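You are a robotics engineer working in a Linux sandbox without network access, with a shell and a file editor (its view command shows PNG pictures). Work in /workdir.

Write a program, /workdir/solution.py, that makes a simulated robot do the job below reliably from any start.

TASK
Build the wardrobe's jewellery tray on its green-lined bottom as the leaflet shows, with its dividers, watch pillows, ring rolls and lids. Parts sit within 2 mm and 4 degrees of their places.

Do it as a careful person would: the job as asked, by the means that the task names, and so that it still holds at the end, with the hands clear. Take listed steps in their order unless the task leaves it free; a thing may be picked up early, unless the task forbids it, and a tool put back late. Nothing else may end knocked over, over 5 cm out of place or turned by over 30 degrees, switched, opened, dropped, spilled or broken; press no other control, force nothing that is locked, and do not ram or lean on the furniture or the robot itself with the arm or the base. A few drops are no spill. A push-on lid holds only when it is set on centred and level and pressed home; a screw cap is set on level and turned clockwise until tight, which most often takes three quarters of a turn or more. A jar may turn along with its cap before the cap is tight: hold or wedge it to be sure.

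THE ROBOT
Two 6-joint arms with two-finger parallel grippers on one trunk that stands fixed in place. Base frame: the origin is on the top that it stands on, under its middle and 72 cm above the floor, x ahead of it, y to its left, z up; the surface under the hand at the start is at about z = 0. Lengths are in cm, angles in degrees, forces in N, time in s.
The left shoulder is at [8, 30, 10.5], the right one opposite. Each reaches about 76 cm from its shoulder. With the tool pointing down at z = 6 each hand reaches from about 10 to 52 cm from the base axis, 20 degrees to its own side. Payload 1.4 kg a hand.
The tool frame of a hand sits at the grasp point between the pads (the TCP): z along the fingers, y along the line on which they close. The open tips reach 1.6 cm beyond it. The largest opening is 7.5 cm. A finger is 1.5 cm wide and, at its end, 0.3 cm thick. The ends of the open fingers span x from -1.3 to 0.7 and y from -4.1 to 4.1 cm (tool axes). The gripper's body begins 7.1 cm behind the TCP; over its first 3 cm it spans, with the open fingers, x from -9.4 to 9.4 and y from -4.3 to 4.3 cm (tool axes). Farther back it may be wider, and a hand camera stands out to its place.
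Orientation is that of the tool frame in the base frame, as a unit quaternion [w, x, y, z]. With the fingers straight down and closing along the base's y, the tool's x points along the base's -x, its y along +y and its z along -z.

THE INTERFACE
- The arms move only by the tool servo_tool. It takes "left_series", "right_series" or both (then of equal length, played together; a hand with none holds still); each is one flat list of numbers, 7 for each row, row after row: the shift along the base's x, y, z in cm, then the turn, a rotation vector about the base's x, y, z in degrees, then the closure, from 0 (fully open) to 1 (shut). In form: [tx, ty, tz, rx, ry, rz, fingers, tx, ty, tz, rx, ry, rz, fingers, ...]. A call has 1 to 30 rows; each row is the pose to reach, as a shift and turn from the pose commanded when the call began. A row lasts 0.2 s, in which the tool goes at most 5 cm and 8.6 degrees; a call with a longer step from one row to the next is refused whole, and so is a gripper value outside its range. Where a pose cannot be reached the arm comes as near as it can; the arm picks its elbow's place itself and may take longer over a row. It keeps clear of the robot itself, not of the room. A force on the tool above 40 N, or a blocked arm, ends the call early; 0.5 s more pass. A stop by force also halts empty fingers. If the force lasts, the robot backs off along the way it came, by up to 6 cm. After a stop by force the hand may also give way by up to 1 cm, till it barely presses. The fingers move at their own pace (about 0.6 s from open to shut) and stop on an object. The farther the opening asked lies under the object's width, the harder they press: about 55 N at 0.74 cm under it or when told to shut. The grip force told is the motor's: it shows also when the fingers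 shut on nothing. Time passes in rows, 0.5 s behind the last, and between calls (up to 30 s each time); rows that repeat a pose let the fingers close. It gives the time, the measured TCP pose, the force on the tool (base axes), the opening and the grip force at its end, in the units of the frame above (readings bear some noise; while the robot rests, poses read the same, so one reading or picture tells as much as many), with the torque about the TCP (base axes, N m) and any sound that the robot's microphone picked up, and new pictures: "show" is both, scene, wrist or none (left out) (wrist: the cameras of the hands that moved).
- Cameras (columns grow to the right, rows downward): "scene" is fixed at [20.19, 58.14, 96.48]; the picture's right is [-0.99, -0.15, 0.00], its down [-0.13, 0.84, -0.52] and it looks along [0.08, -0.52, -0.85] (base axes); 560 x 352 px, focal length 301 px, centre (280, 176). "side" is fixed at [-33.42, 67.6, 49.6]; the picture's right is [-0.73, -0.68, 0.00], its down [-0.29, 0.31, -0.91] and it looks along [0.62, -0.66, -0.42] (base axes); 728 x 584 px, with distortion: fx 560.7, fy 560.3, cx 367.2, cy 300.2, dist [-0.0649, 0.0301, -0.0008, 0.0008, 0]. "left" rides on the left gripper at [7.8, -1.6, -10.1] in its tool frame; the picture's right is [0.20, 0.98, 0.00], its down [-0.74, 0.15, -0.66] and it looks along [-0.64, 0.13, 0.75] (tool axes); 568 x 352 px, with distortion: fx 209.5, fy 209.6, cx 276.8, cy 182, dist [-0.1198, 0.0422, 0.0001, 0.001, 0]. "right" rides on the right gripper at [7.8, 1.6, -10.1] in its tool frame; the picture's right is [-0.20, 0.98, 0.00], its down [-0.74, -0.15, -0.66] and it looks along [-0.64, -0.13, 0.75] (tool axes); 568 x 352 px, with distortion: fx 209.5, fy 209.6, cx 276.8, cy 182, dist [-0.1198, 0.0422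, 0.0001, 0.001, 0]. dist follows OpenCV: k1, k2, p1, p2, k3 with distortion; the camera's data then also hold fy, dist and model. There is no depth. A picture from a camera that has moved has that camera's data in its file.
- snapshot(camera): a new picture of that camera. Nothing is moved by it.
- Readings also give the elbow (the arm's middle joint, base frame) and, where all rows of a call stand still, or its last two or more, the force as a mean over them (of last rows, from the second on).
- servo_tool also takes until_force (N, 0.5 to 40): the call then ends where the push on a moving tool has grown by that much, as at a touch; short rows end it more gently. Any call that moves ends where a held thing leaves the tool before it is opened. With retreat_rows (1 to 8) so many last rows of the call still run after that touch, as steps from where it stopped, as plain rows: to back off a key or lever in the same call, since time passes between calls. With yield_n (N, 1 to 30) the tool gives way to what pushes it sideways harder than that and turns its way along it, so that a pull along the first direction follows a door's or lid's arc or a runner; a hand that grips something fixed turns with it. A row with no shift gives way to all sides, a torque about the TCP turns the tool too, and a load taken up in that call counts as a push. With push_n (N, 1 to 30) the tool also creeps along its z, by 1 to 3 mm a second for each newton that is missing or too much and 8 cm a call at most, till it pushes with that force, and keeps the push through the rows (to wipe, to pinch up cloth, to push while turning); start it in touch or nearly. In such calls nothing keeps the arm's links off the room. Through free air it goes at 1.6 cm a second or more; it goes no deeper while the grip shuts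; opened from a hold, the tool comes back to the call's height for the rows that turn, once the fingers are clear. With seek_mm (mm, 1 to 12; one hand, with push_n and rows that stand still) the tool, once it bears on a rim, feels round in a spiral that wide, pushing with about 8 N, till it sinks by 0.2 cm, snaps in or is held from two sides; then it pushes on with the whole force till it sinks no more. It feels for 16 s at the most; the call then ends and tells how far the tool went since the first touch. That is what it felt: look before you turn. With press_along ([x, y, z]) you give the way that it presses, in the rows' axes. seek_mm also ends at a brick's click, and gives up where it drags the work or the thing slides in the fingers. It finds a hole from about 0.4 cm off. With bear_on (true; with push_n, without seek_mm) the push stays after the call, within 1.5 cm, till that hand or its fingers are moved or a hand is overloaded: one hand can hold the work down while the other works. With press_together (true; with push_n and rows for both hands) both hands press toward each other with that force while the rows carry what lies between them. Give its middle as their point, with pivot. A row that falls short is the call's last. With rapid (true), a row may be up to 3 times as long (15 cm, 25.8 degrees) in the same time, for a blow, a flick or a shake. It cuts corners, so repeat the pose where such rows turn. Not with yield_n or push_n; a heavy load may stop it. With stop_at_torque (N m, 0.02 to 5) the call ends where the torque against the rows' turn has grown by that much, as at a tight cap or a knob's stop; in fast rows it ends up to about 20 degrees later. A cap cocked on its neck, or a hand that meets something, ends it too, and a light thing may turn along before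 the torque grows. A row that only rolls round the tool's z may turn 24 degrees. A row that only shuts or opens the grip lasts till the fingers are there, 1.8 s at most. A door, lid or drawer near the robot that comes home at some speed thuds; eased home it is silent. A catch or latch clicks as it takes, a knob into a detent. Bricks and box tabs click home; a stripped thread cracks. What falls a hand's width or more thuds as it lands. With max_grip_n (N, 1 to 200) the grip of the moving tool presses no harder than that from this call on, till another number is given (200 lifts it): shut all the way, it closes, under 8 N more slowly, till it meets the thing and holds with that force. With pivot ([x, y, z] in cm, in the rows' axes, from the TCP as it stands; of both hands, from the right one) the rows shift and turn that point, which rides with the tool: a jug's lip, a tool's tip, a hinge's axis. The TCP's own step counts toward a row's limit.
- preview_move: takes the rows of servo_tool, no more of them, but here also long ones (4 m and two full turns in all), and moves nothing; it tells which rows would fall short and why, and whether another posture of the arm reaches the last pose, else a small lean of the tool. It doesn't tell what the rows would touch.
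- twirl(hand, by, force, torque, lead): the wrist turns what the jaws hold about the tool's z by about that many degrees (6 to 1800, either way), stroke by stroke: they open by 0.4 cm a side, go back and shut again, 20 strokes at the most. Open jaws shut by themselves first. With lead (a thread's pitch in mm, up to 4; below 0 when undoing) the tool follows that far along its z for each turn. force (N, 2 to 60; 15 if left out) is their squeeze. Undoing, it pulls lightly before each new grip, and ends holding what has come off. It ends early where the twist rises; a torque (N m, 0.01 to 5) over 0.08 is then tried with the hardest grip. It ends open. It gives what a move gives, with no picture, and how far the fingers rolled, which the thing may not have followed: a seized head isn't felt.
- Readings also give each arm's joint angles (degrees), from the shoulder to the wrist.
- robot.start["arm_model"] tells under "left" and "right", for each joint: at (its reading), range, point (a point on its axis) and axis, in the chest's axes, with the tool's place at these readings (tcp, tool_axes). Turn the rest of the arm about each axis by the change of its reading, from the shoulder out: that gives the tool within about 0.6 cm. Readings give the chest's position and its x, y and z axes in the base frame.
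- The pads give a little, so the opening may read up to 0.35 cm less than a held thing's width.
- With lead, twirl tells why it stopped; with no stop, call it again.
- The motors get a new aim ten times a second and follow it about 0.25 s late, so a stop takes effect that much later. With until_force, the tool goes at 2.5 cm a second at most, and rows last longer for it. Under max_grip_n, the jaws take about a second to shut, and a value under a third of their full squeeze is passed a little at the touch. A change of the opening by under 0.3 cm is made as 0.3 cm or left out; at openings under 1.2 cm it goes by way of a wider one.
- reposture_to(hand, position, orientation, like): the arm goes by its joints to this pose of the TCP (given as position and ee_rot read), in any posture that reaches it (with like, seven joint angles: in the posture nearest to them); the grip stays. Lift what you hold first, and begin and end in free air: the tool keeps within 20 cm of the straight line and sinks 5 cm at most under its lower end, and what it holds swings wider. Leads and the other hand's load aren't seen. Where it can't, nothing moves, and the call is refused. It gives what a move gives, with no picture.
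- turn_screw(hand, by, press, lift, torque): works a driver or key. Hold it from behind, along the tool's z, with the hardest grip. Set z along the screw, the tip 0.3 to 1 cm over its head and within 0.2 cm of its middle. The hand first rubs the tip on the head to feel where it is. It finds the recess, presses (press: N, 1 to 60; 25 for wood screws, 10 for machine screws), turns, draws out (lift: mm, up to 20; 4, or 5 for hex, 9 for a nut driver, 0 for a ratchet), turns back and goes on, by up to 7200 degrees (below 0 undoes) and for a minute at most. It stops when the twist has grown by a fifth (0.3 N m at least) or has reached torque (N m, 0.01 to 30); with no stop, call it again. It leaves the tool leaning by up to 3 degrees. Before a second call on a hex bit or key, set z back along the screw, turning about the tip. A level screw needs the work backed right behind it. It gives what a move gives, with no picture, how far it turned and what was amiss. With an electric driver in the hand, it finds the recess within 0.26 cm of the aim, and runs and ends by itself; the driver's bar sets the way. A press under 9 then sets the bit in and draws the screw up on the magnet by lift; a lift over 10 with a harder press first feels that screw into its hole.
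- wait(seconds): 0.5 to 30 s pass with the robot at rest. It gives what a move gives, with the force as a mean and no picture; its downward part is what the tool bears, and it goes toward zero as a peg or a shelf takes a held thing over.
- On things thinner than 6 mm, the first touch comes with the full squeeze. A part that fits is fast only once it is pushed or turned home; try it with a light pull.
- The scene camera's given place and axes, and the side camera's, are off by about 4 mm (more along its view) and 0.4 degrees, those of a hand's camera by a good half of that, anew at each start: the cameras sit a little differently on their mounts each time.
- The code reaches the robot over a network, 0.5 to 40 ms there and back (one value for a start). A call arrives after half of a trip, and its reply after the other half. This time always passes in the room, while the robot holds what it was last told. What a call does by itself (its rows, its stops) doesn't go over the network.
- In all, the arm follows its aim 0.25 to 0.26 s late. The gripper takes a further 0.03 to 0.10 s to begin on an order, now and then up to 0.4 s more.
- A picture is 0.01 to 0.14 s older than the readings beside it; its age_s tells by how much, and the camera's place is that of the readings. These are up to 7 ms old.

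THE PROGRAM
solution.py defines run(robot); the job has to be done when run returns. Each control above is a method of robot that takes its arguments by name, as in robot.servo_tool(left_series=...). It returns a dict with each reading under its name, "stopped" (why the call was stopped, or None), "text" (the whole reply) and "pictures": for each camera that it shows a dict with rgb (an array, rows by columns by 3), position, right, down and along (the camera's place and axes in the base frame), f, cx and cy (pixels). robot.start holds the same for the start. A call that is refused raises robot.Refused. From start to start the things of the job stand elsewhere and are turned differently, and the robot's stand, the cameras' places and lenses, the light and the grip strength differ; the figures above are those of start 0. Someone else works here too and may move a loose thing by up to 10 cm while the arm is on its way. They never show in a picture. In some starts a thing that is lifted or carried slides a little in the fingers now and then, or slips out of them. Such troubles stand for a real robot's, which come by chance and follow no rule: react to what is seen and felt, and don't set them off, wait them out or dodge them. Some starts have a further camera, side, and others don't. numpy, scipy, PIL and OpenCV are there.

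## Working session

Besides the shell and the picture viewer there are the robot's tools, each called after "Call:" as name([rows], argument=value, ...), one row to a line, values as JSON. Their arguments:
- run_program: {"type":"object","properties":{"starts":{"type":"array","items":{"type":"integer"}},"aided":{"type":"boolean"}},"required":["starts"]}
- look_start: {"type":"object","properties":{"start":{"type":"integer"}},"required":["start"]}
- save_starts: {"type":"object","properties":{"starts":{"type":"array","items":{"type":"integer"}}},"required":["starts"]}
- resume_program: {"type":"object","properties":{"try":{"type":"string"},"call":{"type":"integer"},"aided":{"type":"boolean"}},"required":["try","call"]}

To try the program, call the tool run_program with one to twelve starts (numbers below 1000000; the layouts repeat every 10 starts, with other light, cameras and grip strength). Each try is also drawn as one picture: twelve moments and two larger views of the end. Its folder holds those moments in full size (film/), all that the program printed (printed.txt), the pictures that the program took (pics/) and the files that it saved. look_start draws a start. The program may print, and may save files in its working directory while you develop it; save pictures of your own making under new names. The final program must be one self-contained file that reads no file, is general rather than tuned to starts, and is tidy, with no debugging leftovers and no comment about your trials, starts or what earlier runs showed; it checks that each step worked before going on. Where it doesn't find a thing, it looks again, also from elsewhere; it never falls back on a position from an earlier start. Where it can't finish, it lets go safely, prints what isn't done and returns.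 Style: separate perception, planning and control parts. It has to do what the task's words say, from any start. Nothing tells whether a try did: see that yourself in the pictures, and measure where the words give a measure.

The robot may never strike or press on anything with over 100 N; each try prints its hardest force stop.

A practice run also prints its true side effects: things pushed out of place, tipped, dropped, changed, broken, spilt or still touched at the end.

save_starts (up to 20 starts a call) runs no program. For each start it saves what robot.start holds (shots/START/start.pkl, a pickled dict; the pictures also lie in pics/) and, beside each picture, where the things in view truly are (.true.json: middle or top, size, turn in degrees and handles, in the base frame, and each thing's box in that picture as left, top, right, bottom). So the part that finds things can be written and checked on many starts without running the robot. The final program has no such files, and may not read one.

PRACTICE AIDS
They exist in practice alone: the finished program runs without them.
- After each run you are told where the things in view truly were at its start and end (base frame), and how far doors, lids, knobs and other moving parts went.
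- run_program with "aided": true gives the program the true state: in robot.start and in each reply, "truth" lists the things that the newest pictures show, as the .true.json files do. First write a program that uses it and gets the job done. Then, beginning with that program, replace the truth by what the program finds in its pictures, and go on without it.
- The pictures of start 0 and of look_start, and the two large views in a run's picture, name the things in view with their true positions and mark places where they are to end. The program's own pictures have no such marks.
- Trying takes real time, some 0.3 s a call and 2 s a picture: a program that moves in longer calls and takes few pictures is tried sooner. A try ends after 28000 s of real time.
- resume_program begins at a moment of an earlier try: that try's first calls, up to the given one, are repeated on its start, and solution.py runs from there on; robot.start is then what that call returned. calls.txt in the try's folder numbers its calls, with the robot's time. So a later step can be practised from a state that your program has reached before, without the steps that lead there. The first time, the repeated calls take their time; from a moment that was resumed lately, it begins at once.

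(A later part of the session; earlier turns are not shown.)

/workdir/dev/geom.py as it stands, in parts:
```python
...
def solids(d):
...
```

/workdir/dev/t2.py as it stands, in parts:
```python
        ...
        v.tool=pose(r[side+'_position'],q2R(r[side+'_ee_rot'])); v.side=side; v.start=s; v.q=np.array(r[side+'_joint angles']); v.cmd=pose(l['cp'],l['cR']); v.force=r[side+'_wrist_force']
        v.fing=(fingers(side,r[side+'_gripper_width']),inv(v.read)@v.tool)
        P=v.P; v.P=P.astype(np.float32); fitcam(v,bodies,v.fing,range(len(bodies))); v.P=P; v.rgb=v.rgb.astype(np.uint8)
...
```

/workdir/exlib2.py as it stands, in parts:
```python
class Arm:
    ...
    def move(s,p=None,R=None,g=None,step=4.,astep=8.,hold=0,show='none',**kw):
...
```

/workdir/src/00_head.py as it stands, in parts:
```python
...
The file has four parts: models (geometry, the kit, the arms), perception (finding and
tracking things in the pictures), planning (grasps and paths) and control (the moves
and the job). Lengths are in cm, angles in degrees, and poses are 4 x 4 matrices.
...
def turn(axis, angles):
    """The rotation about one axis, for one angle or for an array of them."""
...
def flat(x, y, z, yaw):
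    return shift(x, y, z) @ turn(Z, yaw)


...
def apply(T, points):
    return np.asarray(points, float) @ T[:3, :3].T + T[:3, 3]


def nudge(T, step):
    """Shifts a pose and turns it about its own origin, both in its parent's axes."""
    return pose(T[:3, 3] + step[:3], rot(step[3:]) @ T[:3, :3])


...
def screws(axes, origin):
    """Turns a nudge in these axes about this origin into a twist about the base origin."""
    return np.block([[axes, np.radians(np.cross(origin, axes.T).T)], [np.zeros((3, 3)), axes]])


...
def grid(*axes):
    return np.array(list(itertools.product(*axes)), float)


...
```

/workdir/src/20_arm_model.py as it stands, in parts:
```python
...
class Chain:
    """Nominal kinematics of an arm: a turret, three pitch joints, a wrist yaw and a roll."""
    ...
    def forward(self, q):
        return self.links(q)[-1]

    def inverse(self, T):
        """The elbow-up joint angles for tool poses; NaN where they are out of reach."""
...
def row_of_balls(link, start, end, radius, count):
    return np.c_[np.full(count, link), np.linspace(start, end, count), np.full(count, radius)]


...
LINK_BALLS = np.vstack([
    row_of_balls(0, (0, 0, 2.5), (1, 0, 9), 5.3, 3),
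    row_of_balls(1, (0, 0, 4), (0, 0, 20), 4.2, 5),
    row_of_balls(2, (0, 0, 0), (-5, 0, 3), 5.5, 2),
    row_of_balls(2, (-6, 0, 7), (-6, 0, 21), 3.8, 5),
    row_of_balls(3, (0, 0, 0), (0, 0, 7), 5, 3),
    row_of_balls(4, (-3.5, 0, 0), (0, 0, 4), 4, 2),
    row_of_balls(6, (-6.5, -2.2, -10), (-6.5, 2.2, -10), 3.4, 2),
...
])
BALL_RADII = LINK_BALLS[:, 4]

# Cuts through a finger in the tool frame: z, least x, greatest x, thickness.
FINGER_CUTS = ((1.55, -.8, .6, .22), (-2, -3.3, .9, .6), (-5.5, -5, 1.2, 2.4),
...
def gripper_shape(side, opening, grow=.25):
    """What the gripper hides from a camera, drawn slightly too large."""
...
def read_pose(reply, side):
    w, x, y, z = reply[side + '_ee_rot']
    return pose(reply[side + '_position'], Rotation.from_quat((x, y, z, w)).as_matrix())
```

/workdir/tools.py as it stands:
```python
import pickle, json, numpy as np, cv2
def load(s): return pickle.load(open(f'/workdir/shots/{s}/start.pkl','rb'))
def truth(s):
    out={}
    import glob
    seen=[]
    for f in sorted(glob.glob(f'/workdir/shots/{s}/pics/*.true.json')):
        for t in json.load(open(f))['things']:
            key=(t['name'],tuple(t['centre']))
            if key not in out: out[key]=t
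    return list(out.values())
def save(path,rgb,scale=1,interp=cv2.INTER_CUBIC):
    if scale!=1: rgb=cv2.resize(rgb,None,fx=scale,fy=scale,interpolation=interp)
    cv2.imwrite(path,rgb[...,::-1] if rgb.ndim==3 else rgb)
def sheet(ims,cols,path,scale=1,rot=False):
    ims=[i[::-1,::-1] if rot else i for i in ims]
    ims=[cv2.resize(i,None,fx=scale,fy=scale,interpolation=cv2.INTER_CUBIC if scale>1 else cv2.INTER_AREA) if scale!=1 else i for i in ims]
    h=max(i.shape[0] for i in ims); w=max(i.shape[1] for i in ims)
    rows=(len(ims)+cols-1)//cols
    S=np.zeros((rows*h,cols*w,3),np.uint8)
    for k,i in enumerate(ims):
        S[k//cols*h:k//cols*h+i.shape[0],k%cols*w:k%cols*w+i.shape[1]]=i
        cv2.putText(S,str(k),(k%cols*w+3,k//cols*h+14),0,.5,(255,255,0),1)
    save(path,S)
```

View /workdir/tmp/a.png

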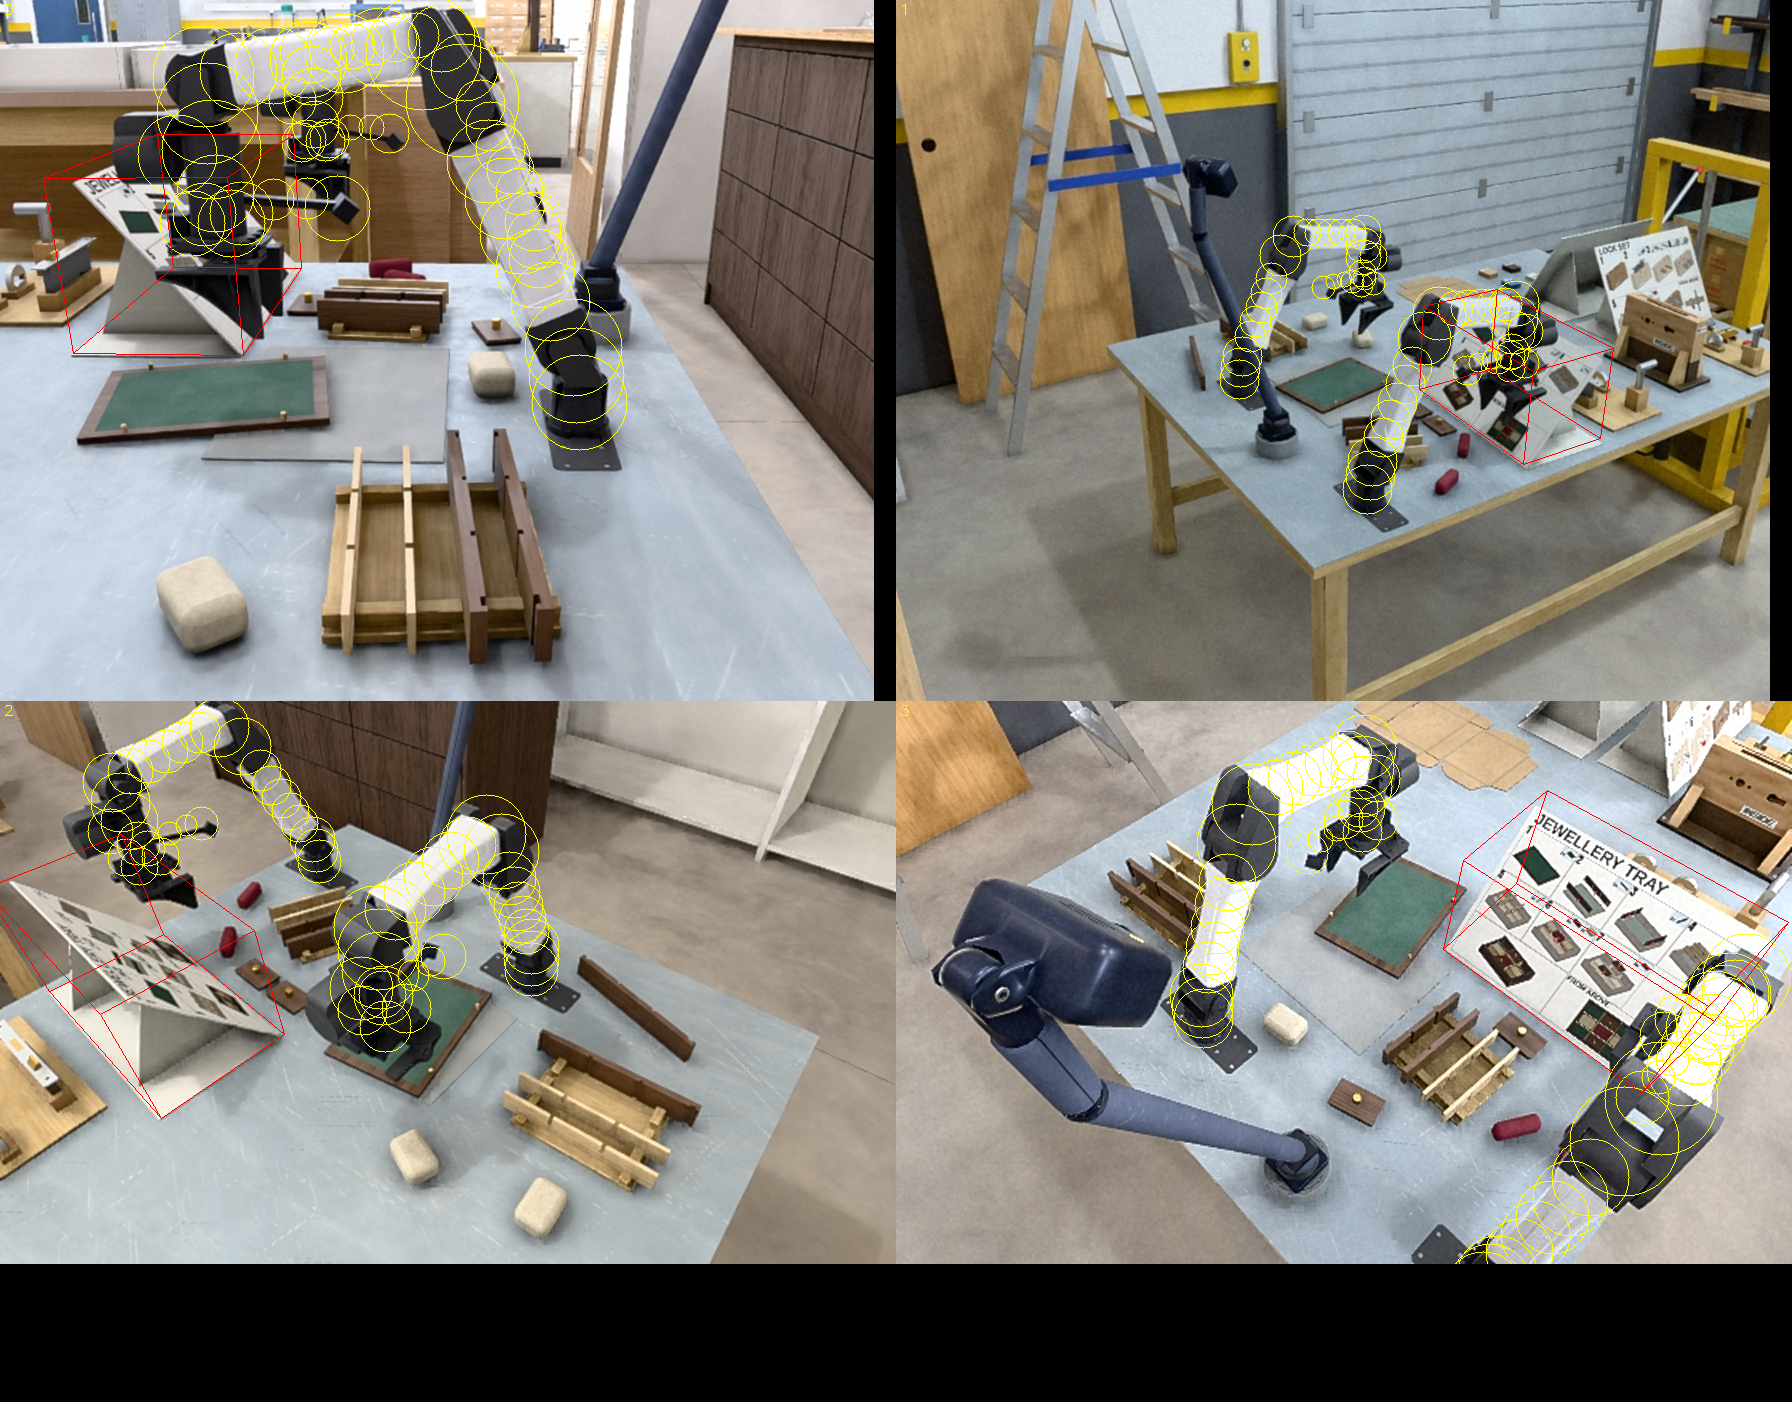

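```bash
cd /workdir; sed -i 's/    row_of_balls(4, (-3.5, 0, 0), (0, 0, 4), 4, 2),/    row_of_balls(4, (-6, 0, 0), (0, 0, 3), 4.6, 2),/' src/20_arm_model.py
cat > src/10_kit.py <<'E'


# ======================================================================================
# Models: the kit
# ======================================================================================

TABLE, WALNUT, GREEN, PINE, RED, CREAM, BRASS, UNKNOWN = range(8)


class Solid:
    """A convex piece of one material; a smooth one has no edges but its outline."""

    def __init__(self, cloud, material, smooth=False):
        hull = ConvexHull(cloud)
        self.material, self.smooth = material, smooth
        self.cloud = hull.points[hull.vertices]
        self.planes = np.unique(hull.equations.round(5), axis=0)
        self.low, self.high = self.cloud.min(0), self.cloud.max(0)

    def distance(self, points):
        """How far points are outside, at the least; below zero inside."""
        return (points @ self.planes[:, :3].T + self.planes[:, 3]).max(-1)


def box(x, y, z, material):
    """A box from three ranges; a single number is a size about the origin."""
    return Solid(grid(*[(-r / 2, r / 2) if np.isscalar(r) else r for r in (x, y, z)]), material)


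def peg(x, y, rings, material):
    angles = np.linspace(0, 2 * np.pi, 16, endpoint=False)
    return Solid([(x + r * np.cos(a), y + r * np.sin(a), z) for r, z in rings for a in angles],
                 material, smooth=True)


def cushion(size, radius, material):
    corner = np.array([v for v in grid(*[(0, .42, 1)] * 3) if v.max() == 1])
    corner = np.array(size) / 2 - radius + radius * corner / norm(corner, axis=1)[:, None]
    cloud = np.vstack([corner * signs for signs in grid(*[(-1, 1)] * 3)])
    return Solid(cloud + (0, 0, size[Z] / 2), material, smooth=True)


def between_cuts(length, cuts):
    """What is left of a length after cuts (middle, width) on both sides of its middle."""
    ends = sorted(s * middle + e * width / 2 for middle, width in cuts
                  for s in (-1, 1) for e in (-1, 1))
    ends = [-length / 2, *ends, length / 2]
    return list(zip(ends[::2], ends[1::2]))


class Shape:
    """Solids that form one thing, with points along its edges."""

    def __init__(self, solids, outlined=False):
        self.solids = solids
        self.low = np.min([s.low for s in solids], 0)
        self.high = np.max([s.high for s in solids], 0)
        self.size, self.middle = self.high - self.low, (self.high + self.low) / 2
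        self.hull = box(*zip(self.low, self.high), UNKNOWN) if len(solids) > 1 or outlined \
            else solids[0]
        self.edges = self.box_edges([s for s in solids if outlined and not s.smooth])

    @staticmethod
    def box_edges(boxes, spacing=.3):
        """Rows of point and step along those edges that the joined boxes still have."""
        rows = [np.zeros((0, 6))]
        for solid, axis, corner in itertools.product(boxes, range(3), grid((0, 1), (0, 1))):
            size, across = solid.high - solid.low, [(axis + 1) % 3, (axis + 2) % 3]
            if size[axis] < .2:
                continue
            count = max(2, int(size[axis] / spacing))
            step = np.eye(3)[axis] * size[axis] / count
            points = solid.low + np.outer(np.arange(count) + .5, step)
            points[:, across] += corner * size[across]
            around = np.full((4, count), -1)
            for materials, side in zip(around, ((-1, -1), (1, -1), (1, 1), (-1, 1))):
                probe = points.copy()
                probe[:, across] += .004 * np.array(side)
                for other in boxes:
                    materials[((probe > other.low) & (probe < other.high)).all(1)] = other.material
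            a, b, c, d = around
            level = ((a == b) & (c == d)) | ((a == d) & (b == c))
            rows.append(np.c_[points, np.tile(step, (count, 1))][~level & (around.min(0) < 0)])
        return np.unique(np.vstack(rows).round(4), axis=0)

    def corners(self):
        return grid(*zip(self.low, self.high))

    def skin(self, spacing=1.):
        """Points on the edges of the bounding box."""
        corners = self.corners()
        return np.vstack([np.linspace(a, b, 2 + int(norm(a - b) / spacing))
                          for a, b in itertools.combinations(corners, 2) if (a != b).sum() == 1])


def wall(length, thickness, grooves):
    back, cut, front = -thickness / 2, thickness / 2 - .4, thickness / 2
    return [box(length, (back, cut), (0, 4.5), WALNUT)] + \
        [box(x, (cut, front), (0, 4.5), WALNUT) for x in between_cuts(length, grooves)]


def divider(length, notch_at, whole, notched):
    return [box(length, .6, whole, PINE)] + \
        [box(x, .6, notched, PINE) for x in between_cuts(length, [(notch_at, .68)])]


def holder(length):
    """A plate with two combs; the boards stand in them along its x."""
    rails = [sorted(s * np.array([length / 2 - 2.3, length / 2 - .8])) for s in (-1, 1)]
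    teeth = between_cuts(17.5, [(2.25, 1.), (6.75, 1.)])
    return [box(length, 17.5, (0, .6), PINE)] + [box(x, 17.5, (.6, .9), PINE) for x in rails] + \
        [box(x, y, (.9, 2.1), PINE) for x in rails for y in teeth]


FLOOR, WALL_TOP, DIVIDER_TOP = .8, 5.3, 4.4     # heights in the tray's frame
PINS = grid((-8.5, 8.5), (-8.9, 8.9), (FLOOR + 1,))

BOTTOM, LONG_WALL, SHORT_WALL, LONG_DIVIDER, SHORT_DIVIDER, ROLL, PILLOW, LID = KIT = (
    'bottom', 'long wall', 'short wall', 'long divider', 'short divider', 'ring roll',
    'watch pillow', 'lid')
LONG_HOLDER, SHORT_HOLDER, LEAFLET = 'long holder', 'short holder', 'leaflet'
BOARDS = (LONG_WALL, SHORT_WALL, LONG_DIVIDER, SHORT_DIVIDER)

# Each origin is under the thing's middle; x is along its length and grooves face +y.
SHAPES = {kind: Shape(solids, outlined=True) for kind, solids in {
    BOTTOM: [box(27, 19, (0, FLOOR), WALNUT), box(23.7, 16.5, (FLOOR, FLOOR + .04), GREEN)]
    + [peg(x, y, [(.3, FLOOR), (.3, top - .15), (.18, top)], PINE) for x, y, top in PINS],
    LONG_WALL: wall(27, 1.2, [(12.4, 1.08), (4.2, .68)]),
    SHORT_WALL: wall(17.32, 1, [(2.9, .68)]),
    LONG_DIVIDER: divider(24.52, 4.2, (0, 1.8), (1.8, 3.6)),
    SHORT_DIVIDER: divider(17.32, 2.9, (1.8, 3.6), (0, 1.8)),
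    ROLL: [cushion((7.6, 2.5, 3.2), 1.1, RED)],
    PILLOW: [cushion((7.2, 5, 3.8), 1.2, CREAM)],
    LID: [box(7.66, 4.95, (0, .4), WALNUT), box(8.3, 4.95, (.4, 1), WALNUT),
          peg(0, 0, [(.6, 1), (.6, 2.6)], BRASS)],
    LONG_HOLDER: holder(20),
    SHORT_HOLDER: holder(14),
}.items()}
SHAPES[LEAFLET] = Shape([Solid([(x, y, z) for x in (-21, 21) for y, z in (
    (-11.75, 0), (-11.75, .3), (11.75, 0), (11.75, 23.8))], UNKNOWN)])


def pair(x, y, z, yaw):
    return [flat(x, y, z, yaw), flat(-x, -y, z, yaw + 180)]


# The places in the tray's frame, in the leaflet's order.
PLACES = {
    LONG_WALL: pair(0, -8.9, FLOOR, 0),
    SHORT_WALL: pair(12.4, 0, FLOOR, 90),
    LONG_DIVIDER: pair(0, -2.9, FLOOR, 0),
    SHORT_DIVIDER: pair(4.2, 0, FLOOR, 90),
    ROLL: pair(0, -1.28, FLOOR, 0),
    PILLOW: pair(8.2, 0, FLOOR, 0),
    LID: pair(0, -5.75, DIVIDER_TOP - .4, 0),
}
E
cat > src/30_pictures.py <<'E'


# ======================================================================================
# Perception: pictures
# ======================================================================================

# Mean and spread of log(red / green), log(blue / green) and log brightness, against the table's.
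COLOURS = np.array([
    ((0, 0, -.1), (.04, .05, .3)),            # TABLE
    ((.38, -.27, -.9), (.12, .14, .5)),       # WALNUT
    ((-.36, -.18, -.65), (.12, .08, .3)),     # GREEN
    ((.2, -.52, -.2), (.07, .22, .45)),       # PINE
    ((1.25, .25, -1.1), (.35, .15, .4)),      # RED
    ((.09, -.19, -.05), (.04, .07, .25)),     # CREAM
    ((.25, -1.1, -.1), (.1, .3, .4)),         # BRASS
    ((0, 0, -1.5), (.1, .1, .45)),            # UNKNOWN, mostly the black of the gripper
], np.float32)


def sample(image, uv):
    """The image's channels at pixel positions of shape (rows, columns, 2)."""
    parts = [cv2.remap(np.ascontiguousarray(image[..., i:i + 4]), uv.astype(np.float32), None,
                       cv2.INTER_LINEAR, borderMode=cv2.BORDER_REPLICATE)
             for i in range(0, image.shape[2], 4)]
    return np.dstack(parts)


def camera_pose(picture):
    u, _, v = np.linalg.svd(np.array([picture['right'], picture['down'], picture['along']]).T)
    return pose(picture['position'], u @ v)


class View:
    """A picture with its lens, its pose and, for each pixel, the odds of each material."""

    def __init__(self, picture, white):
        self.rgb = picture['rgb'].astype(np.float32)
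        self.size = np.array(self.rgb.shape[1::-1])
        self.pose = camera_pose(picture)
        self.focal = np.array([picture['f'], picture.get('fy', picture['f'])], float)
        self.centre = np.array([picture['cx'], picture['cy']]) - .5
        self.distortion = np.array(picture.get('dist', np.zeros(5)), float)
        logs = np.log(cv2.GaussianBlur(self.rgb, (0, 0), .6) + 6)
        red, green, blue = cv2.split(logs)
        colour = np.dstack([red - green, blue - green, logs.mean(2)])
        self.white = self.table_colour(colour, white)
        odds = np.dstack([np.exp(-.5 * (((colour - self.white - mean) / spread) ** 2).sum(2))
                          / spread.prod() for mean, spread in COLOURS])
        self.materials = (odds / (odds.sum(2, keepdims=True) + .3)).astype(np.float32)

    def table_colour(self, colour, last):
        """The colour of the bare table in this picture, or the last one if too little shows."""
        uv, depth = self.project(grid(np.arange(5, 60, 1.), np.arange(-60, 60, 1.), (0,)))
        u, v = uv[self.inside(uv) & (depth > 1)].astype(int).T
        seen = colour[v, u]
        seen = seen[(seen[:, 2] > 4.6) & (np.abs(seen[:, :2] - (-.02, .01)) < .12).all(1)]
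        return np.median(seen, 0) if len(seen) > 100 or last is None else last

    def project(self, points):
        local = (points - self.pose[:3, 3]) @ self.pose[:3, :3]
        x, y = np.moveaxis(np.clip(local[..., :2] / np.maximum(local[..., 2:], 1e-3), -3, 3), -1, 0)
        k1, k2, p1, p2, k3 = self.distortion
        r = x * x + y * y
        gain = 1 + r * (k1 + r * (k2 + r * k3))
        bent = np.stack([x * gain + 2 * p1 * x * y + p2 * (r + 2 * x * x),
                         y * gain + 2 * p2 * x * y + p1 * (r + 2 * y * y)], -1)
        return bent * self.focal + self.centre, local[..., 2]

    def rays(self, uv):
        """The rays through pixels, each as long as one unit of depth."""
        lens = np.array([[self.focal[0], 0, self.centre[0]], [0, self.focal[1], self.centre[1]],
                         [0, 0, 1]])
        xy = cv2.undistortPointsIter(np.ascontiguousarray(uv, float).reshape(-1, 1, 2), lens,
                                     self.distortion, None, None, (3, 20, 1e-7)).reshape(-1, 2)
        return np.c_[xy, np.ones(len(xy))] @ self.pose[:3, :3].T

    def inside(self, uv, border=1):
        return ((uv > border) & (uv < self.size - 1 - border)).all(-1)


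# What a camera may see: placed shapes, and balls (x, y, z, radius) that only hide things.
Scene = namedtuple('Scene', 'things balls')


def cast(origin, rays, scene):
    """What rays meet first: depth, index of the thing, material and normal."""
    count = len(rays)
    depth, normal = np.full(count, 1e4), np.zeros((count, 3))
    thing, material = np.full(count, -1), np.full(count, -1)
    for index, (shape, T) in enumerate(scene.things):
        start, local = apply(inv(T), origin), rays @ T[:3, :3] + 1e-9
        a, b = (shape.low - start) / local, (shape.high - start) / local
        enter, leave = np.minimum(a, b).max(1), np.maximum(a, b).min(1)
        near = np.flatnonzero((enter < leave) & (leave > 0) & (enter < depth))
        for solid in shape.solids if len(near) else ():
            slope = local[near] @ solid.planes[:, :3].T + 1e-12
            reach = -(solid.planes[:, :3] @ start + solid.planes[:, 3]) / slope
            entries = np.where(slope < 0, reach, -1e9)
            enter, leave = entries.max(1), np.where(slope > 0, reach, 1e9).min(1)
            met = (enter < leave) & (enter > 0) & (enter < depth[near])
            hit = near[met]
            depth[hit], thing[hit], material[hit] = enter[met], index, solid.material
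            normal[hit] = 0 if solid.smooth else \
                solid.planes[entries[met].argmax(1), :3] @ T[:3, :3].T
    centres, lengths = scene.balls[:, :3] - origin, (rays ** 2).sum(1)[:, None]
    closest = rays @ centres.T / lengths
    within = (centres ** 2).sum(1) - closest ** 2 * lengths < scene.balls[:, 3] ** 2
    hidden = (within & (closest > 0) & (closest < depth[:, None])).any(1)
    depth[hidden], thing[hidden], material[hidden] = 0, -1, UNKNOWN
    return depth, thing, material, normal


def outline(view, shape, T):
    """Rows of point, step and smoothness along a thing's edges and curved outlines."""
    rows = [np.c_[shape.edges, np.zeros(len(shape.edges))]]
    for solid in shape.solids:
        seen = apply(inv(view.pose) @ T, solid.cloud) if solid.smooth else None
        if seen is not None and seen[:, Z].min() > 1:
            order = cv2.convexHull((seen[:, :2] / seen[:, 2:]).astype(np.float32),
                                   returnPoints=False)[:, 0]
            for a, b in zip(solid.cloud[order], solid.cloud[np.roll(order, -1)]):
                count = max(1, int(norm(b - a) / .3))
                step = (b - a) / count
                rows.append(np.c_[a + np.outer(np.arange(count) + .5, step),
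                                  np.tile([*step, 1], (count, 1))])
    return np.vstack(rows)


def expected_edges(view, scene, count):
    """The edge points of the scene's first things that should show in a view."""
    rows = []
    for index, (shape, T) in enumerate(scene.things[:count]):
        edge = outline(view, shape, T)
        points = apply(T, edge[:, :3])
        uv, depth = view.project(points)
        step = 10 * (view.project(points + .1 * edge[:, 3:6] @ T[:3, :3].T)[0] - uv)
        length = norm(step, axis=1) + 1e-9
        thinned = np.diff(np.floor(np.cumsum(np.minimum(length / 3, 1))), prepend=0) > 0
        keep = (depth > 2) & view.inside(uv, 4) & (length > .2) & thinned
        rows.append(np.c_[np.full(len(uv), index), points, uv, step[:, ::-1] * (-1, 1)
                          / length[:, None], depth, edge[:, 6]][keep])
    rows = np.vstack(rows)
    if not len(rows):
        return None
    owner, uv, across, depth = rows[:, 0].astype(int), rows[:, 4:6], rows[:, 6:8], rows[:, 8]
    probes = uv[:, None] + np.array([-2.2, -.3, .3, 2.2])[:, None] * across[:, None]
    met, thing, material, normal = [a.reshape(len(rows), 4, *a.shape[1:]) for a in
                                    cast(view.pose[:3, 3], view.rays(probes), scene)]
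    slack = np.where(rows[:, 9] > 0, 1.2, .15 + .012 * depth)
    own = ((thing == owner[:, None]) & (np.abs(met - depth[:, None]) < slack[:, None]))[:, 1:3]
    alike = (np.diff(material) == 0) & (np.abs(np.diff(normal, axis=1)).sum(2) < .3)
    shows = own.any(1) & (met[:, 1:3].min(1) > depth - slack) & ~alike[:, 1] \
        & (material != UNKNOWN).all(1)
    edges = dict(owner=owner, point=rows[:, 1:4], uv=uv, across=across, depth=depth,
                 clean=alike[:, 0] & alike[:, 2], material=material[:, ::3])
    return SimpleNamespace(**{k: v[shows] for k, v in edges.items()}) if shows.any() else None


def find_edges(view, edges, reach):
    """How far across each expected edge a real one lies, in pixels, and how much to trust it."""
    half = int(2 * reach.max()) + 5
    offsets = np.arange(-half, half + 1) / 2
    line = edges.uv[:, None] + offsets[:, None] * edges.across[:, None]
    along = (edges.across[:, ::-1] * (1, -1))[:, None]
    profile = sum(sample(view.rgb, line + d * along) for d in (-1, 0, 1)) / 3
    slope = norm(profile[:, 3:-1] - profile[:, 1:-3] + .7 * (profile[:, 4:] - profile[:, :-4]),
                 axis=2) / 2.4
    slope = np.pad(slope, ((0, 0), (2, 2)))
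    odds, rows = sample(view.materials, line), np.arange(len(line))
    before, after = (np.where(this[:, None] >= 0, odds[rows, :, this], 1 - odds[rows, :, other])
                     for this, other in (edges.material.T, edges.material.T[::-1]))
    i = np.arange(5, len(offsets) - 5)
    peak = (slope[:, i] >= slope[:, i - 1]) & (slope[:, i] > slope[:, i + 1])
    score = peak * slope[:, i] / (slope[:, i] + 12) * (.08 + before[:, i - 4]) \
        * (.08 + after[:, i + 4]) * np.exp(-.8 * (offsets[i] / reach[:, None]) ** 2) \
        * (np.abs(offsets[i]) <= reach[:, None])
    best, score = i[score.argmax(1)], score.max(1)
    a, b, c = (slope[rows, best + d] for d in (-1, 0, 1))
    found = offsets[best] + np.clip(.25 * (a - c) / np.minimum(a - 2 * b + c, -1e-6), -.5, .5)
    first, second = (profile[rows, best + d].sum(1) for d in (-4, 4))
    found += .39 * (second - first) / (first + second + 1)    # blur moves edges to the dark side
    return found, np.minimum(1, score / .25) * (b > 3.5) * (score > .02)
E
cat > src/35_tracker.py <<'E'


# ======================================================================================
# Perception: tracking the things, the hands and the cameras in one Kalman filter
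# ======================================================================================

class Frame:
    """A pose that is estimated relative to its parent's."""

    def __init__(self, tracker, value, spread, parent=None):
        self.value, self.parent = value, parent
        self.slot = tracker.enrol(self, spread)

    def moved(self, value, step):
        return nudge(value, step)

    @property
    def pose(self):
        return self.parent.pose @ self.value if self.parent else self.value

    def jacobian(self, size):
        """The frame's twist about the base origin for a change of each state."""
        J = self.parent.jacobian(size) if self.parent else np.zeros((6, size))
        axes = self.parent.pose[:3, :3] if self.parent else np.eye(3)
        J[:, self.slot] += screws(axes, self.pose[:3, 3])
        return J


class Body(Frame):
    """A thing in the room."""

    def __init__(self, tracker, kind, value, spread):
        super().__init__(tracker, value, spread)
        self.kind, self.shape, self.place = kind, SHAPES[kind], None
        tracker.bodies.append(self)

    @property
    def middle(self):
        return apply(self.pose, self.shape.middle)


class Hand(Frame):
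    """Where a tool truly is: the motors' readings, corrected by errors that are estimated."""
    BASE, OFFSET, SAG, PLAY = slice(0, 6), slice(6, 12), slice(12, 15), slice(15, 21)
    PLAY_SPREAD = np.array([.13, .07, .07, .08, .1, .12])

    def __init__(self, tracker, start, side):
        spread = np.r_[1, 1, .4, .8, .8, .8, [2] * 6, [.6] * 3, self.PLAY_SPREAD]
        super().__init__(tracker, np.zeros(len(spread)), spread)
        self.side, self.chain = side, Chain(start, side)
        self.joints = self.chain.inverse(read_pose(start, side))
        self.opening = start[side + '_gripper_width']

    def moved(self, value, step):
        return value + step

    def levers(self, q):
        """How far the hand's weight is out from each pitch joint, in arm lengths."""
        links = np.array(self.chain.links(q))[..., :3, :]
        weight = links[5, :, 3] + 3 * links[5, :, Z]
        return (weight - links[1:4, :, 3]) @ links[0, :, X] / 30

    def bend(self, q):
        """How far the joints lie from their readings, but for their play."""
        return self.value[self.OFFSET] + np.r_[0, self.value[self.SAG] * self.levers(q), 0, 0]

    def stand(self):
        """How the whole arm is displaced."""
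        return nudge(pose(self.chain.base), self.value[self.BASE]) @ pose(-self.chain.base)

    def true_joints(self):
        return self.joints + self.bend(self.joints) + self.value[self.PLAY]

    @property
    def pose(self):
        return self.stand() @ self.chain.forward(self.true_joints())

    def readings_for(self, poses):
        """The joint readings at which the tool truly has these poses."""
        q = self.chain.inverse(inv(self.stand()) @ poses)
        guess = np.nan_to_num(q.reshape(-1, 6)[-1]) - self.value[self.OFFSET]
        return q - self.bend(guess)

    def pose_at(self, q):
        """The true tool pose at joint readings."""
        return self.stand() @ self.chain.forward(q + self.bend(q.reshape(-1, 6)[-1]))

    def balls_at(self, q):
        return apply(self.stand(), self.chain.balls(q + self.value[self.OFFSET]))

    def jacobian(self, size):
        links = self.stand() @ np.array(self.chain.links(self.true_joints())[:6])
        axes = links[range(6), :3, (Z, Y, Y, Y, X, Z)] * np.array([-1, 1, 1, 1, -1, -1])[:, None]
        joints = np.c_[np.radians(np.cross(links[:, :3, 3], axes)), axes].T
        J = np.zeros((6, size))
        J[:, self.slot] = np.c_[screws(np.eye(3), links[0, :3, 3]), joints,
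                                joints[:, 1:4] * self.levers(self.joints), joints]
        return J


class Tracker:
    """Fits the models of all things to the edges in each new picture."""

    def __init__(self, start):
        self.covariance, self.frames, self.bodies = np.zeros((0, 0)), [], []
        self.hands = {side: Hand(self, start, side) for side in SIDES}
        self.cameras, self.whites = {}, {}
        for name, picture in start['pictures'].items():
            if name in SIDES:
                mount = inv(read_pose(start, name)) @ camera_pose(picture)
                self.cameras[name] = Frame(self, mount, [.2] * 3 + [.25] * 3, self.hands[name])
            else:
                self.cameras[name] = Frame(self, camera_pose(picture), [.5] * 3 + [.35] * 3)

    @property
    def size(self):
        return len(self.covariance)

    def enrol(self, frame, spread):
        slot = slice(self.size, self.size + len(spread))
        self.frames.append(frame)
        self.covariance = np.pad(self.covariance, (0, len(spread)))
        self.loosen(slot, spread)
        return slot

    def loosen(self, slot, spread):
        """Adds doubt to some states."""
        self.covariance[slot, slot] += np.diag(np.square(spread, dtype=float))

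    def forget(self, slot, spread):
        """Drops all that was known of some states."""
        self.covariance[slot, :] = self.covariance[:, slot] = 0
        self.loosen(slot, spread)

    def put(self, body, value, spread, parent=None):
        """Starts anew from a guess at a body's pose."""
        body.value, body.parent = value, parent
        self.forget(body.slot, spread)

    def attach(self, body, parent, spread):
        """Lets a body move with another frame from now on, or with none."""
        old, T = body.jacobian(self.size), body.pose
        body.parent, body.value = parent, inv(parent.pose) @ T if parent else T
        carried = body.jacobian(self.size)
        own = carried[:, body.slot].copy()
        carried[:, body.slot] = 0
        change = np.eye(self.size)
        change[body.slot] = np.linalg.solve(own, old - carried)
        self.covariance = change @ self.covariance @ change.T
        self.loosen(body.slot, spread)

    def follow(self, reply, loaded=False):
        """Takes in the readings after a move."""
        for side, hand in self.hands.items():
            joints = hand.chain.inverse(read_pose(reply, side))
            travel = np.abs(joints - hand.joints).max()
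            hand.joints, hand.opening = joints, reply[side + '_gripper_width']
            if travel > .1:
                offset, play = (slice(hand.slot.start + part.start, hand.slot.start + part.stop)
                                for part in (hand.OFFSET, hand.PLAY))
                self.loosen(offset, np.full(6, .012 * np.sqrt(travel)))
                self.forget(play, hand.PLAY_SPREAD * (2.5 if loaded else 1))
                hand.value[hand.PLAY] = 0

    def relative_rows(self, body, other, points, directions):
        """How points of a body move along directions against another frame, for each state."""
        J = body.jacobian(self.size) - (other.jacobian(self.size) if other else 0)
        return np.c_[directions, np.radians(np.cross(points, directions))] @ J

    def doubt(self, body, other, point):
        """The standard deviation of a point of a body against another frame, per base axis."""
        J = self.relative_rows(body, other, np.tile(apply(body.pose, point), (3, 1)), np.eye(3))
        return np.sqrt(np.diag(J @ self.covariance @ J.T))

    def constrain(self, body, other, points, axis, level, spread):
        """Takes in that points of a body lie at a level on an axis of another frame."""
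        frame = other.pose if other else np.eye(4)
        points = apply(body.pose, points)
        J = self.relative_rows(body, other, points, np.tile(frame[:3, axis], (len(points), 1)))
        error = apply(inv(frame), points)[:, axis] - level
        gain = self.covariance @ J.T @ inv(J @ self.covariance @ J.T + spread ** 2 * np.eye(len(J)))
        self.set_state(self.state(), -gain @ error)
        self.covariance -= gain @ J @ self.covariance

    def state(self):
        return [frame.value for frame in self.frames]

    def set_state(self, state, step):
        for frame, value in zip(self.frames, state):
            frame.value = frame.moved(value, step[frame.slot])

    def scene(self, camera):
        things, balls = [(body.shape, body.pose) for body in self.bodies], []
        for side, hand in self.hands.items():
            things.append((gripper_shape(side, hand.opening), hand.pose))
            arm = np.c_[hand.balls_at(hand.joints), BALL_RADII]
            balls.append(arm[LINK_BALLS[:, 0] < 3] if side == camera else arm)
        return Scene(things, np.vstack(balls + [MAST_BALLS]))

    def view(self, camera, picture):
        view = View(picture, self.whites.get(camera))
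        view.camera, view.pose, self.whites[camera] = camera, self.cameras[camera].pose, view.white
        return view

    def observe(self, view, attempts=1):
        """Fits everything to a view. Tells for each body how many edge points should show
        and what share of them does."""
        for body in self.bodies:
            self.loosen(body.slot, [.004] * 3 + [.02] * 3)
        state = self.state()
        values, vectors = np.linalg.eigh(self.covariance)
        guesses = np.random.default_rng(0).normal(size=(attempts, self.size)) \
            * np.sqrt(np.maximum(values, 0)) @ vectors.T
        guesses[0] = 0
        fit = max((self.fit(view, state, guess) for guess in guesses), key=lambda f: f.score)
        self.set_state(state, fit.step)
        covariance = np.linalg.solve(np.eye(self.size) + self.covariance @ fit.information,
                                     self.covariance)
        self.covariance = (covariance + covariance.T) / 2
        view.pose = self.cameras[view.camera].pose
        return fit.support

    def fit(self, view, state, step):
        """Looks for edges ever nearer to where they are expected, and solves for the state."""
        camera, prior = self.cameras[view.camera], self.covariance
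        fit = SimpleNamespace(step=0 * step, information=0 * prior, score=0,
                              support={body: (0, 0) for body in self.bodies})
        for stage in range(6):
            self.set_state(state, step)
            view.pose = camera.pose
            edges = expected_edges(view, self.scene(view.camera), len(self.bodies))
            if edges is None:
                return fit
            slopes = np.stack([((view.project(edges.point + d)[0] - edges.uv) * edges.across).sum(1)
                               for d in 1e-3 * np.eye(3)], 1) / 1e-3
            J = np.zeros((len(slopes), self.size))
            for index in np.unique(edges.owner):
                own = edges.owner == index
                J[own] = self.relative_rows(self.bodies[index], camera, edges.point[own], slopes[own])
            doubt = np.sqrt(np.maximum(((J @ prior) * J).sum(1), 0))
            reach = np.maximum(2.5, np.minimum(24, 1.5 + 2.5 * doubt) * .55 ** stage)
            found, trust = find_edges(view, edges, reach)
            worth = np.where(edges.clean, 1, .15) * np.where(edges.point[:, Z] < .45, .15, 1)
            noise = np.maximum(1 if view.camera in SIDES else 1.5, reach / 3)
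            target = found + J @ step
            for sharpness in .65 ** np.arange(5):
                tolerance = np.maximum(.6, .6 * reach * sharpness)
                weight = trust * worth / noise ** 2 / (1 + ((J @ step - target) / tolerance) ** 2) ** 2
                fit.information = J.T @ (J * weight[:, None])
                step = np.linalg.solve(np.eye(self.size) + prior @ fit.information,
                                       prior @ (J.T @ (weight * target)))
            if stage > 0 and np.percentile(reach, 90) < 3:
                break
        met = worth * trust * np.exp(-.5 * (J @ step - target) ** 2)
        for index, body in enumerate(self.bodies):
            expected = worth[edges.owner == index].sum()
            fit.support[body] = expected, met[edges.owner == index].sum() / max(expected, 1e-9)
        fit.step, fit.score = step, met.sum() - .5 * worth.sum() * .5
        view.edges, edges.met, edges.worth = edges, met / worth, worth
        return fit
E
cat >> src/20_arm_model.py <<'E'
E
python - <<'E'
import re
p='/workdir/src/20_arm_model.py'; s=open(p).read()
s=s.replace("BALL_RADII = LINK_BALLS[:, 4]\n","BALL_RADII = LINK_BALLS[:, 4]\nMAST_BALLS = np.vstack([(0, 0, 2, 6), row_of_balls(0, (0, 0, 7), (-12, 0, 48), 4, 10)[:, 1:]])\n")
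open(p,'w').write(s)
E
cat > dev/lib.py <<'E'
import sys,pickle,time,glob; sys.path[:0]=['/workdir','/workdir/dev']
from tools import *
for f in sorted(glob.glob('/workdir/src/[0-9]*.py')): exec(compile(open(f).read(),f,'exec'))
np.set_printoptions(linewidth=200,precision=2,suppress=True)
exec(open('/workdir/dev/aid.py').read())
E
cat > dev/aid.py <<'E'
NAMES={'lined tray bottom':BOTTOM,'long tray wall':LONG_WALL,'short tray wall':SHORT_WALL,'long divider':LONG_DIVIDER,'short divider':SHORT_DIVIDER,'watch pillow':PILLOW,'ring roll':ROLL,'cell lid':LID,'long board holder':LONG_HOLDER,'short board holder':SHORT_HOLDER,'leaflet':LEAFLET}
def true_pose(t):
    k=NAMES[t['name']]; T=flat(*t['centre'][:2],t['foot_top_z'][0],t['yaw'])
    if 'HOLDER' in k.upper(): T=T@turn(Z,90*('short' in k))
    return k,T
def draw(view,scale=2):
    im=cv2.resize(view.rgb.astype(np.uint8),None,fx=scale,fy=scale,interpolation=cv2.INTER_CUBIC)
    E=getattr(view,'edges',None)
    if E is not None:
        for u,m,w in zip(E.uv,E.met,E.worth):
            x,y=((u+.5)*scale).astype(int); k=1+(w>.5 and scale>1.2); im[y:y+k,x:x+k]=(0,255,255) if m>.3 else (255,0,255)
    return im[::-1,::-1] if view.camera in SIDES else im
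E
cat > /tmp/a.py <<'E'
exec(open('/workdir/dev/lib.py').read())
st,L=pickle.load(open('runs/006_start10/log.pkl','rb'))
C=Chain(st,'right')
for l in L:
    r=l['rep']; q=C.inverse(read_pose(r,'right'))
    if np.abs(q-np.array(r['right_joint angles'])[[0,1,3,4,5,6]]).max()>1: print(q,r['right_joint angles'],r['right_position'],norm(C.links(q)[5][:2,3]-C.base[:2]))
print([ (t['name'],t['size'],t['yaw']) for t in truth(0)+truth(3) if 'holder' in t['name']])
E
python /tmp/a.py
```

```text
[-0.48 25.51 73.41 81.88 90.35 -0.59] [0.5, 25.5, 0.0, 73.6, 81.8, 89.6, 0.6] [39.76, -29.55, 12.46] 38.398415033067394
[-0.46 25.51 73.41 81.88 90.35 -0.57] [0.5, 25.5, 0.0, 73.6, 81.8, 89.6, 0.6] [39.76, -29.56, 12.46] 38.39833306804472
[-0.46 25.51 73.41 81.88 90.35 -0.57] [0.5, 25.5, 0.0, 73.6, 81.8, 89.6, 0.6] [39.76, -29.56, 12.46] 38.39833306804472
[-0.46 25.51 73.41 81.88 90.35 -0.57] [0.5, 25.5, 0.0, 73.6, 81.8, 89.6, 0.6] [39.76, -29.56, 12.46] 38.39833306804472
[-0.46 25.51 73.41 81.88 90.35 -0.57] [0.5, 25.5, 0.0, 73.6, 81.8, 89.6, 0.6] [39.76, -29.56, 12.46] 38.39833306804472
[-0.46 25.51 73.41 81.88 90.35 -0.57] [0.5, 25.5, 0.0, 73.6, 81.8, 89.6, 0.6] [39.76, -29.56, 12.46] 38.39833306804472
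[-0.46 25.51 73.41 81.88 90.35 -0.57] [0.5, 25.5, 0.0, 73.6, 81.8, 89.6, 0.6] [39.76, -29.56, 12.46] 38.39833306804472
[-0.46 25.51 73.41 81.88 90.35 -0.57] [0.5, 25.5, 0.0, 73.6, 81.8, 89.6, 0.6] [39.76, -29.56, 12.46] 38.39833306804472
[-0.46 25.51 73.41 81.88 90.35 -0.57] [0.5, 25.5, 0.0, 73.6, 81.8, 89.6, 0.6] [39.76, -29.56, 12.46] 38.39833306804472
[-0.46 25.51 73.41 81.88 90.35 -0.57] [0.5, 25.5, 0.0, 73.6, 81.8, 89.6, 0.6] [39.76, -29.56, 12.46] 38.39833306804472
[-0.46 25.51 73.41 81.88 90.35 -0.57] [0.5, 25.5, 0.0, 73.6, 81.8, 89.6, 0.6] [39.76, -29.56, 12.46] 38.39833306804472
[-0.46 25.51 73.41 81.88 90.35 -0.57] [0.5, 25.5, 0.0, 73.6, 81.8, 89.6, 0.6] [39.76, -29.56, 12.46] 38.39833306804472
[-0.45 25.51 73.41 81.88 90.35 -0.56] [0.5, 25.5, 0.0, 73.6, 81.8, 89.6, 0.6] [39.76, -29.57, 12.46] 38.39825370713225
[-0.46 25.51 73.41 81.88 90.35 -0.57] [0.5, 25.5, 0.0, 73.6, 81.8, 89.6, 0.6] [39.76, -29.56, 12.46] 38.39833306804472
[-0.46 25.51 73.41 81.88 90.35 -0.57] [0.5, 25.5, 0.0, 73.6, 81.8, 89.6, 0.6] [39.76, -29.56, 12.46] 38.39833306804472
[-0.46 25.51 73.41 81.88 90.35 -0.57] [0.5, 25.5, 0.0, 73.6, 81.8, 89.6, 0.6] [39.76, -29.56, 12.46] 38.39833306804472
[-0.46 25.6  73.29 82.02 90.35 -0.57] [0.5, 25.5, 0.0, 73.6, 81.8, 89.6, 0.6] [39.75, -29.56, 12.46] 38.4214669956411
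[-0.45 25.6  73.29 82.02 90.35 -0.56] [0.5, 25.5, 0.0, 73.6, 81.8, 89.6, 0.6] [39.75, -29.57, 12.46] 38.421387683869746
[-0.45 25.6  73.29 82.02 90.35 -0.56] [0.5, 25.5, 0.0, 73.6, 81.8, 89.6, 0.6] [39.75, -29.57, 12.46] 38.421387683869746
[-0.46 25.6  73.29 82.02 90.35 -0.57] [0.5, 25.5, 0.0, 73.6, 81.8, 89.6, 0.6] [39.75, -29.56, 12.46] 38.4214669956411
[-0.45 25.6  73.29 82.02 90.35 -0.56] [0.5, 25.5, 0.0, 73.6, 81.8, 89.6, 0.6] [39.75, -29.57, 12.46] 38.421387683869746
[-0.45 25.6  73.29 82.02 90.35 -0.56] [0.5, 25.5, 0.0, 73.6, 81.8, 89.6, 0.6] [39.75, -29.57, 12.46] 38.421387683869746
[-0.46 25.6  73.29 82.02 90.35 -0.57] [0.5, 25.5, 0.0, 73.6, 81.8, 89.6, 0.6] [39.75, -29.56, 12.46] 38.4214669956411
[-0.45 25.6  73.29 82.02 90.35 -0.56] [0.5, 25.5, 0.0, 73.6, 81.8, 89.6, 0.6] [39.75, -29.57, 12.46] 38.421387683869746
[-0.45 25.6  73.29 82.02 90.35 -0.56] [0.5, 25.5, 0.0, 73.6, 81.8, 89.6, 0.6] [39.75, -29.57, 12.46] 38.421387683869746
[-0.45 25.6  73.29 82.02 90.35 -0.56] [0.5, 25.5, 0.0, 73.6, 81.8, 89.6, 0.6] [39.75, -29.57, 12.46] 38.421387683869746
[-0.45 25.6  73.29 82.02 90.35 -0.56] [0.5, 25.5, 0.0, 73.6, 81.8, 89.6, 0.6] [39.75, -29.57, 12.46] 38.421387683869746
[-0.45 25.6  73.29 82.02 90.35 -0.56] [0.5, 25.5, 0.0, 73.6, 81.8, 89.6, 0.6] [39.75, -29.57, 12.46] 38.421387683869746
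[-0.46 25.6  73.29 82.02 90.35 -0.57] [0.5, 25.5, 0.0, 73.6, 81.8, 89.6, 0.6] [39.75, -29.56, 12.46] 38.4214669956411
[-0.42 25.6  73.29 82.02 90.35 -0.53] [0.5, 25.5, 0.0, 73.6, 81.8, 89.6, 0.6] [39.75, -29.59, 12.46] 38.421236868018404
[-0.45 25.6  73.29 82.02 90.35 -0.56] [0.5, 25.5, 0.0, 73.6, 81.8, 89.6, 0.6] [39.75, -29.57, 12.46] 38.421387683869746
[-0.45 25.6  73.29 82.02 90.35 -0.56] [0.5, 25.5, 0.0, 73.6, 81.8, 89.6, 0.6] [39.75, -29.57, 12.46] 38.421387683869746
[-0.45 25.6  73.29 82.02 90.35 -0.56] [0.5, 25.5, 0.0, 73.6, 81.8, 89.6, 0.6] [39.75, -29.57, 12.46] 38.421387683869746
[-0.45 25.6  73.29 82.02 90.35 -0.56] [0.5, 25.5, 0.0, 73.6, 81.8, 89.6, 0.6] [39.75, -29.57, 12.46] 38.421387683869746
[-0.45 25.6  73.29 82.02 90.35 -0.56] [0.5, 25.5, 0.0, 73.6, 81.8, 89.6, 0.6] [39.75, -29.57, 12.46] 38.421387683869746
[-0.45 25.6  73.29 82.02 90.35 -0.56] [0.5, 25.5, 0.0, 73.6, 81.8, 89.6, 0.6] [39.75, -29.57, 12.46] 38.421387683869746
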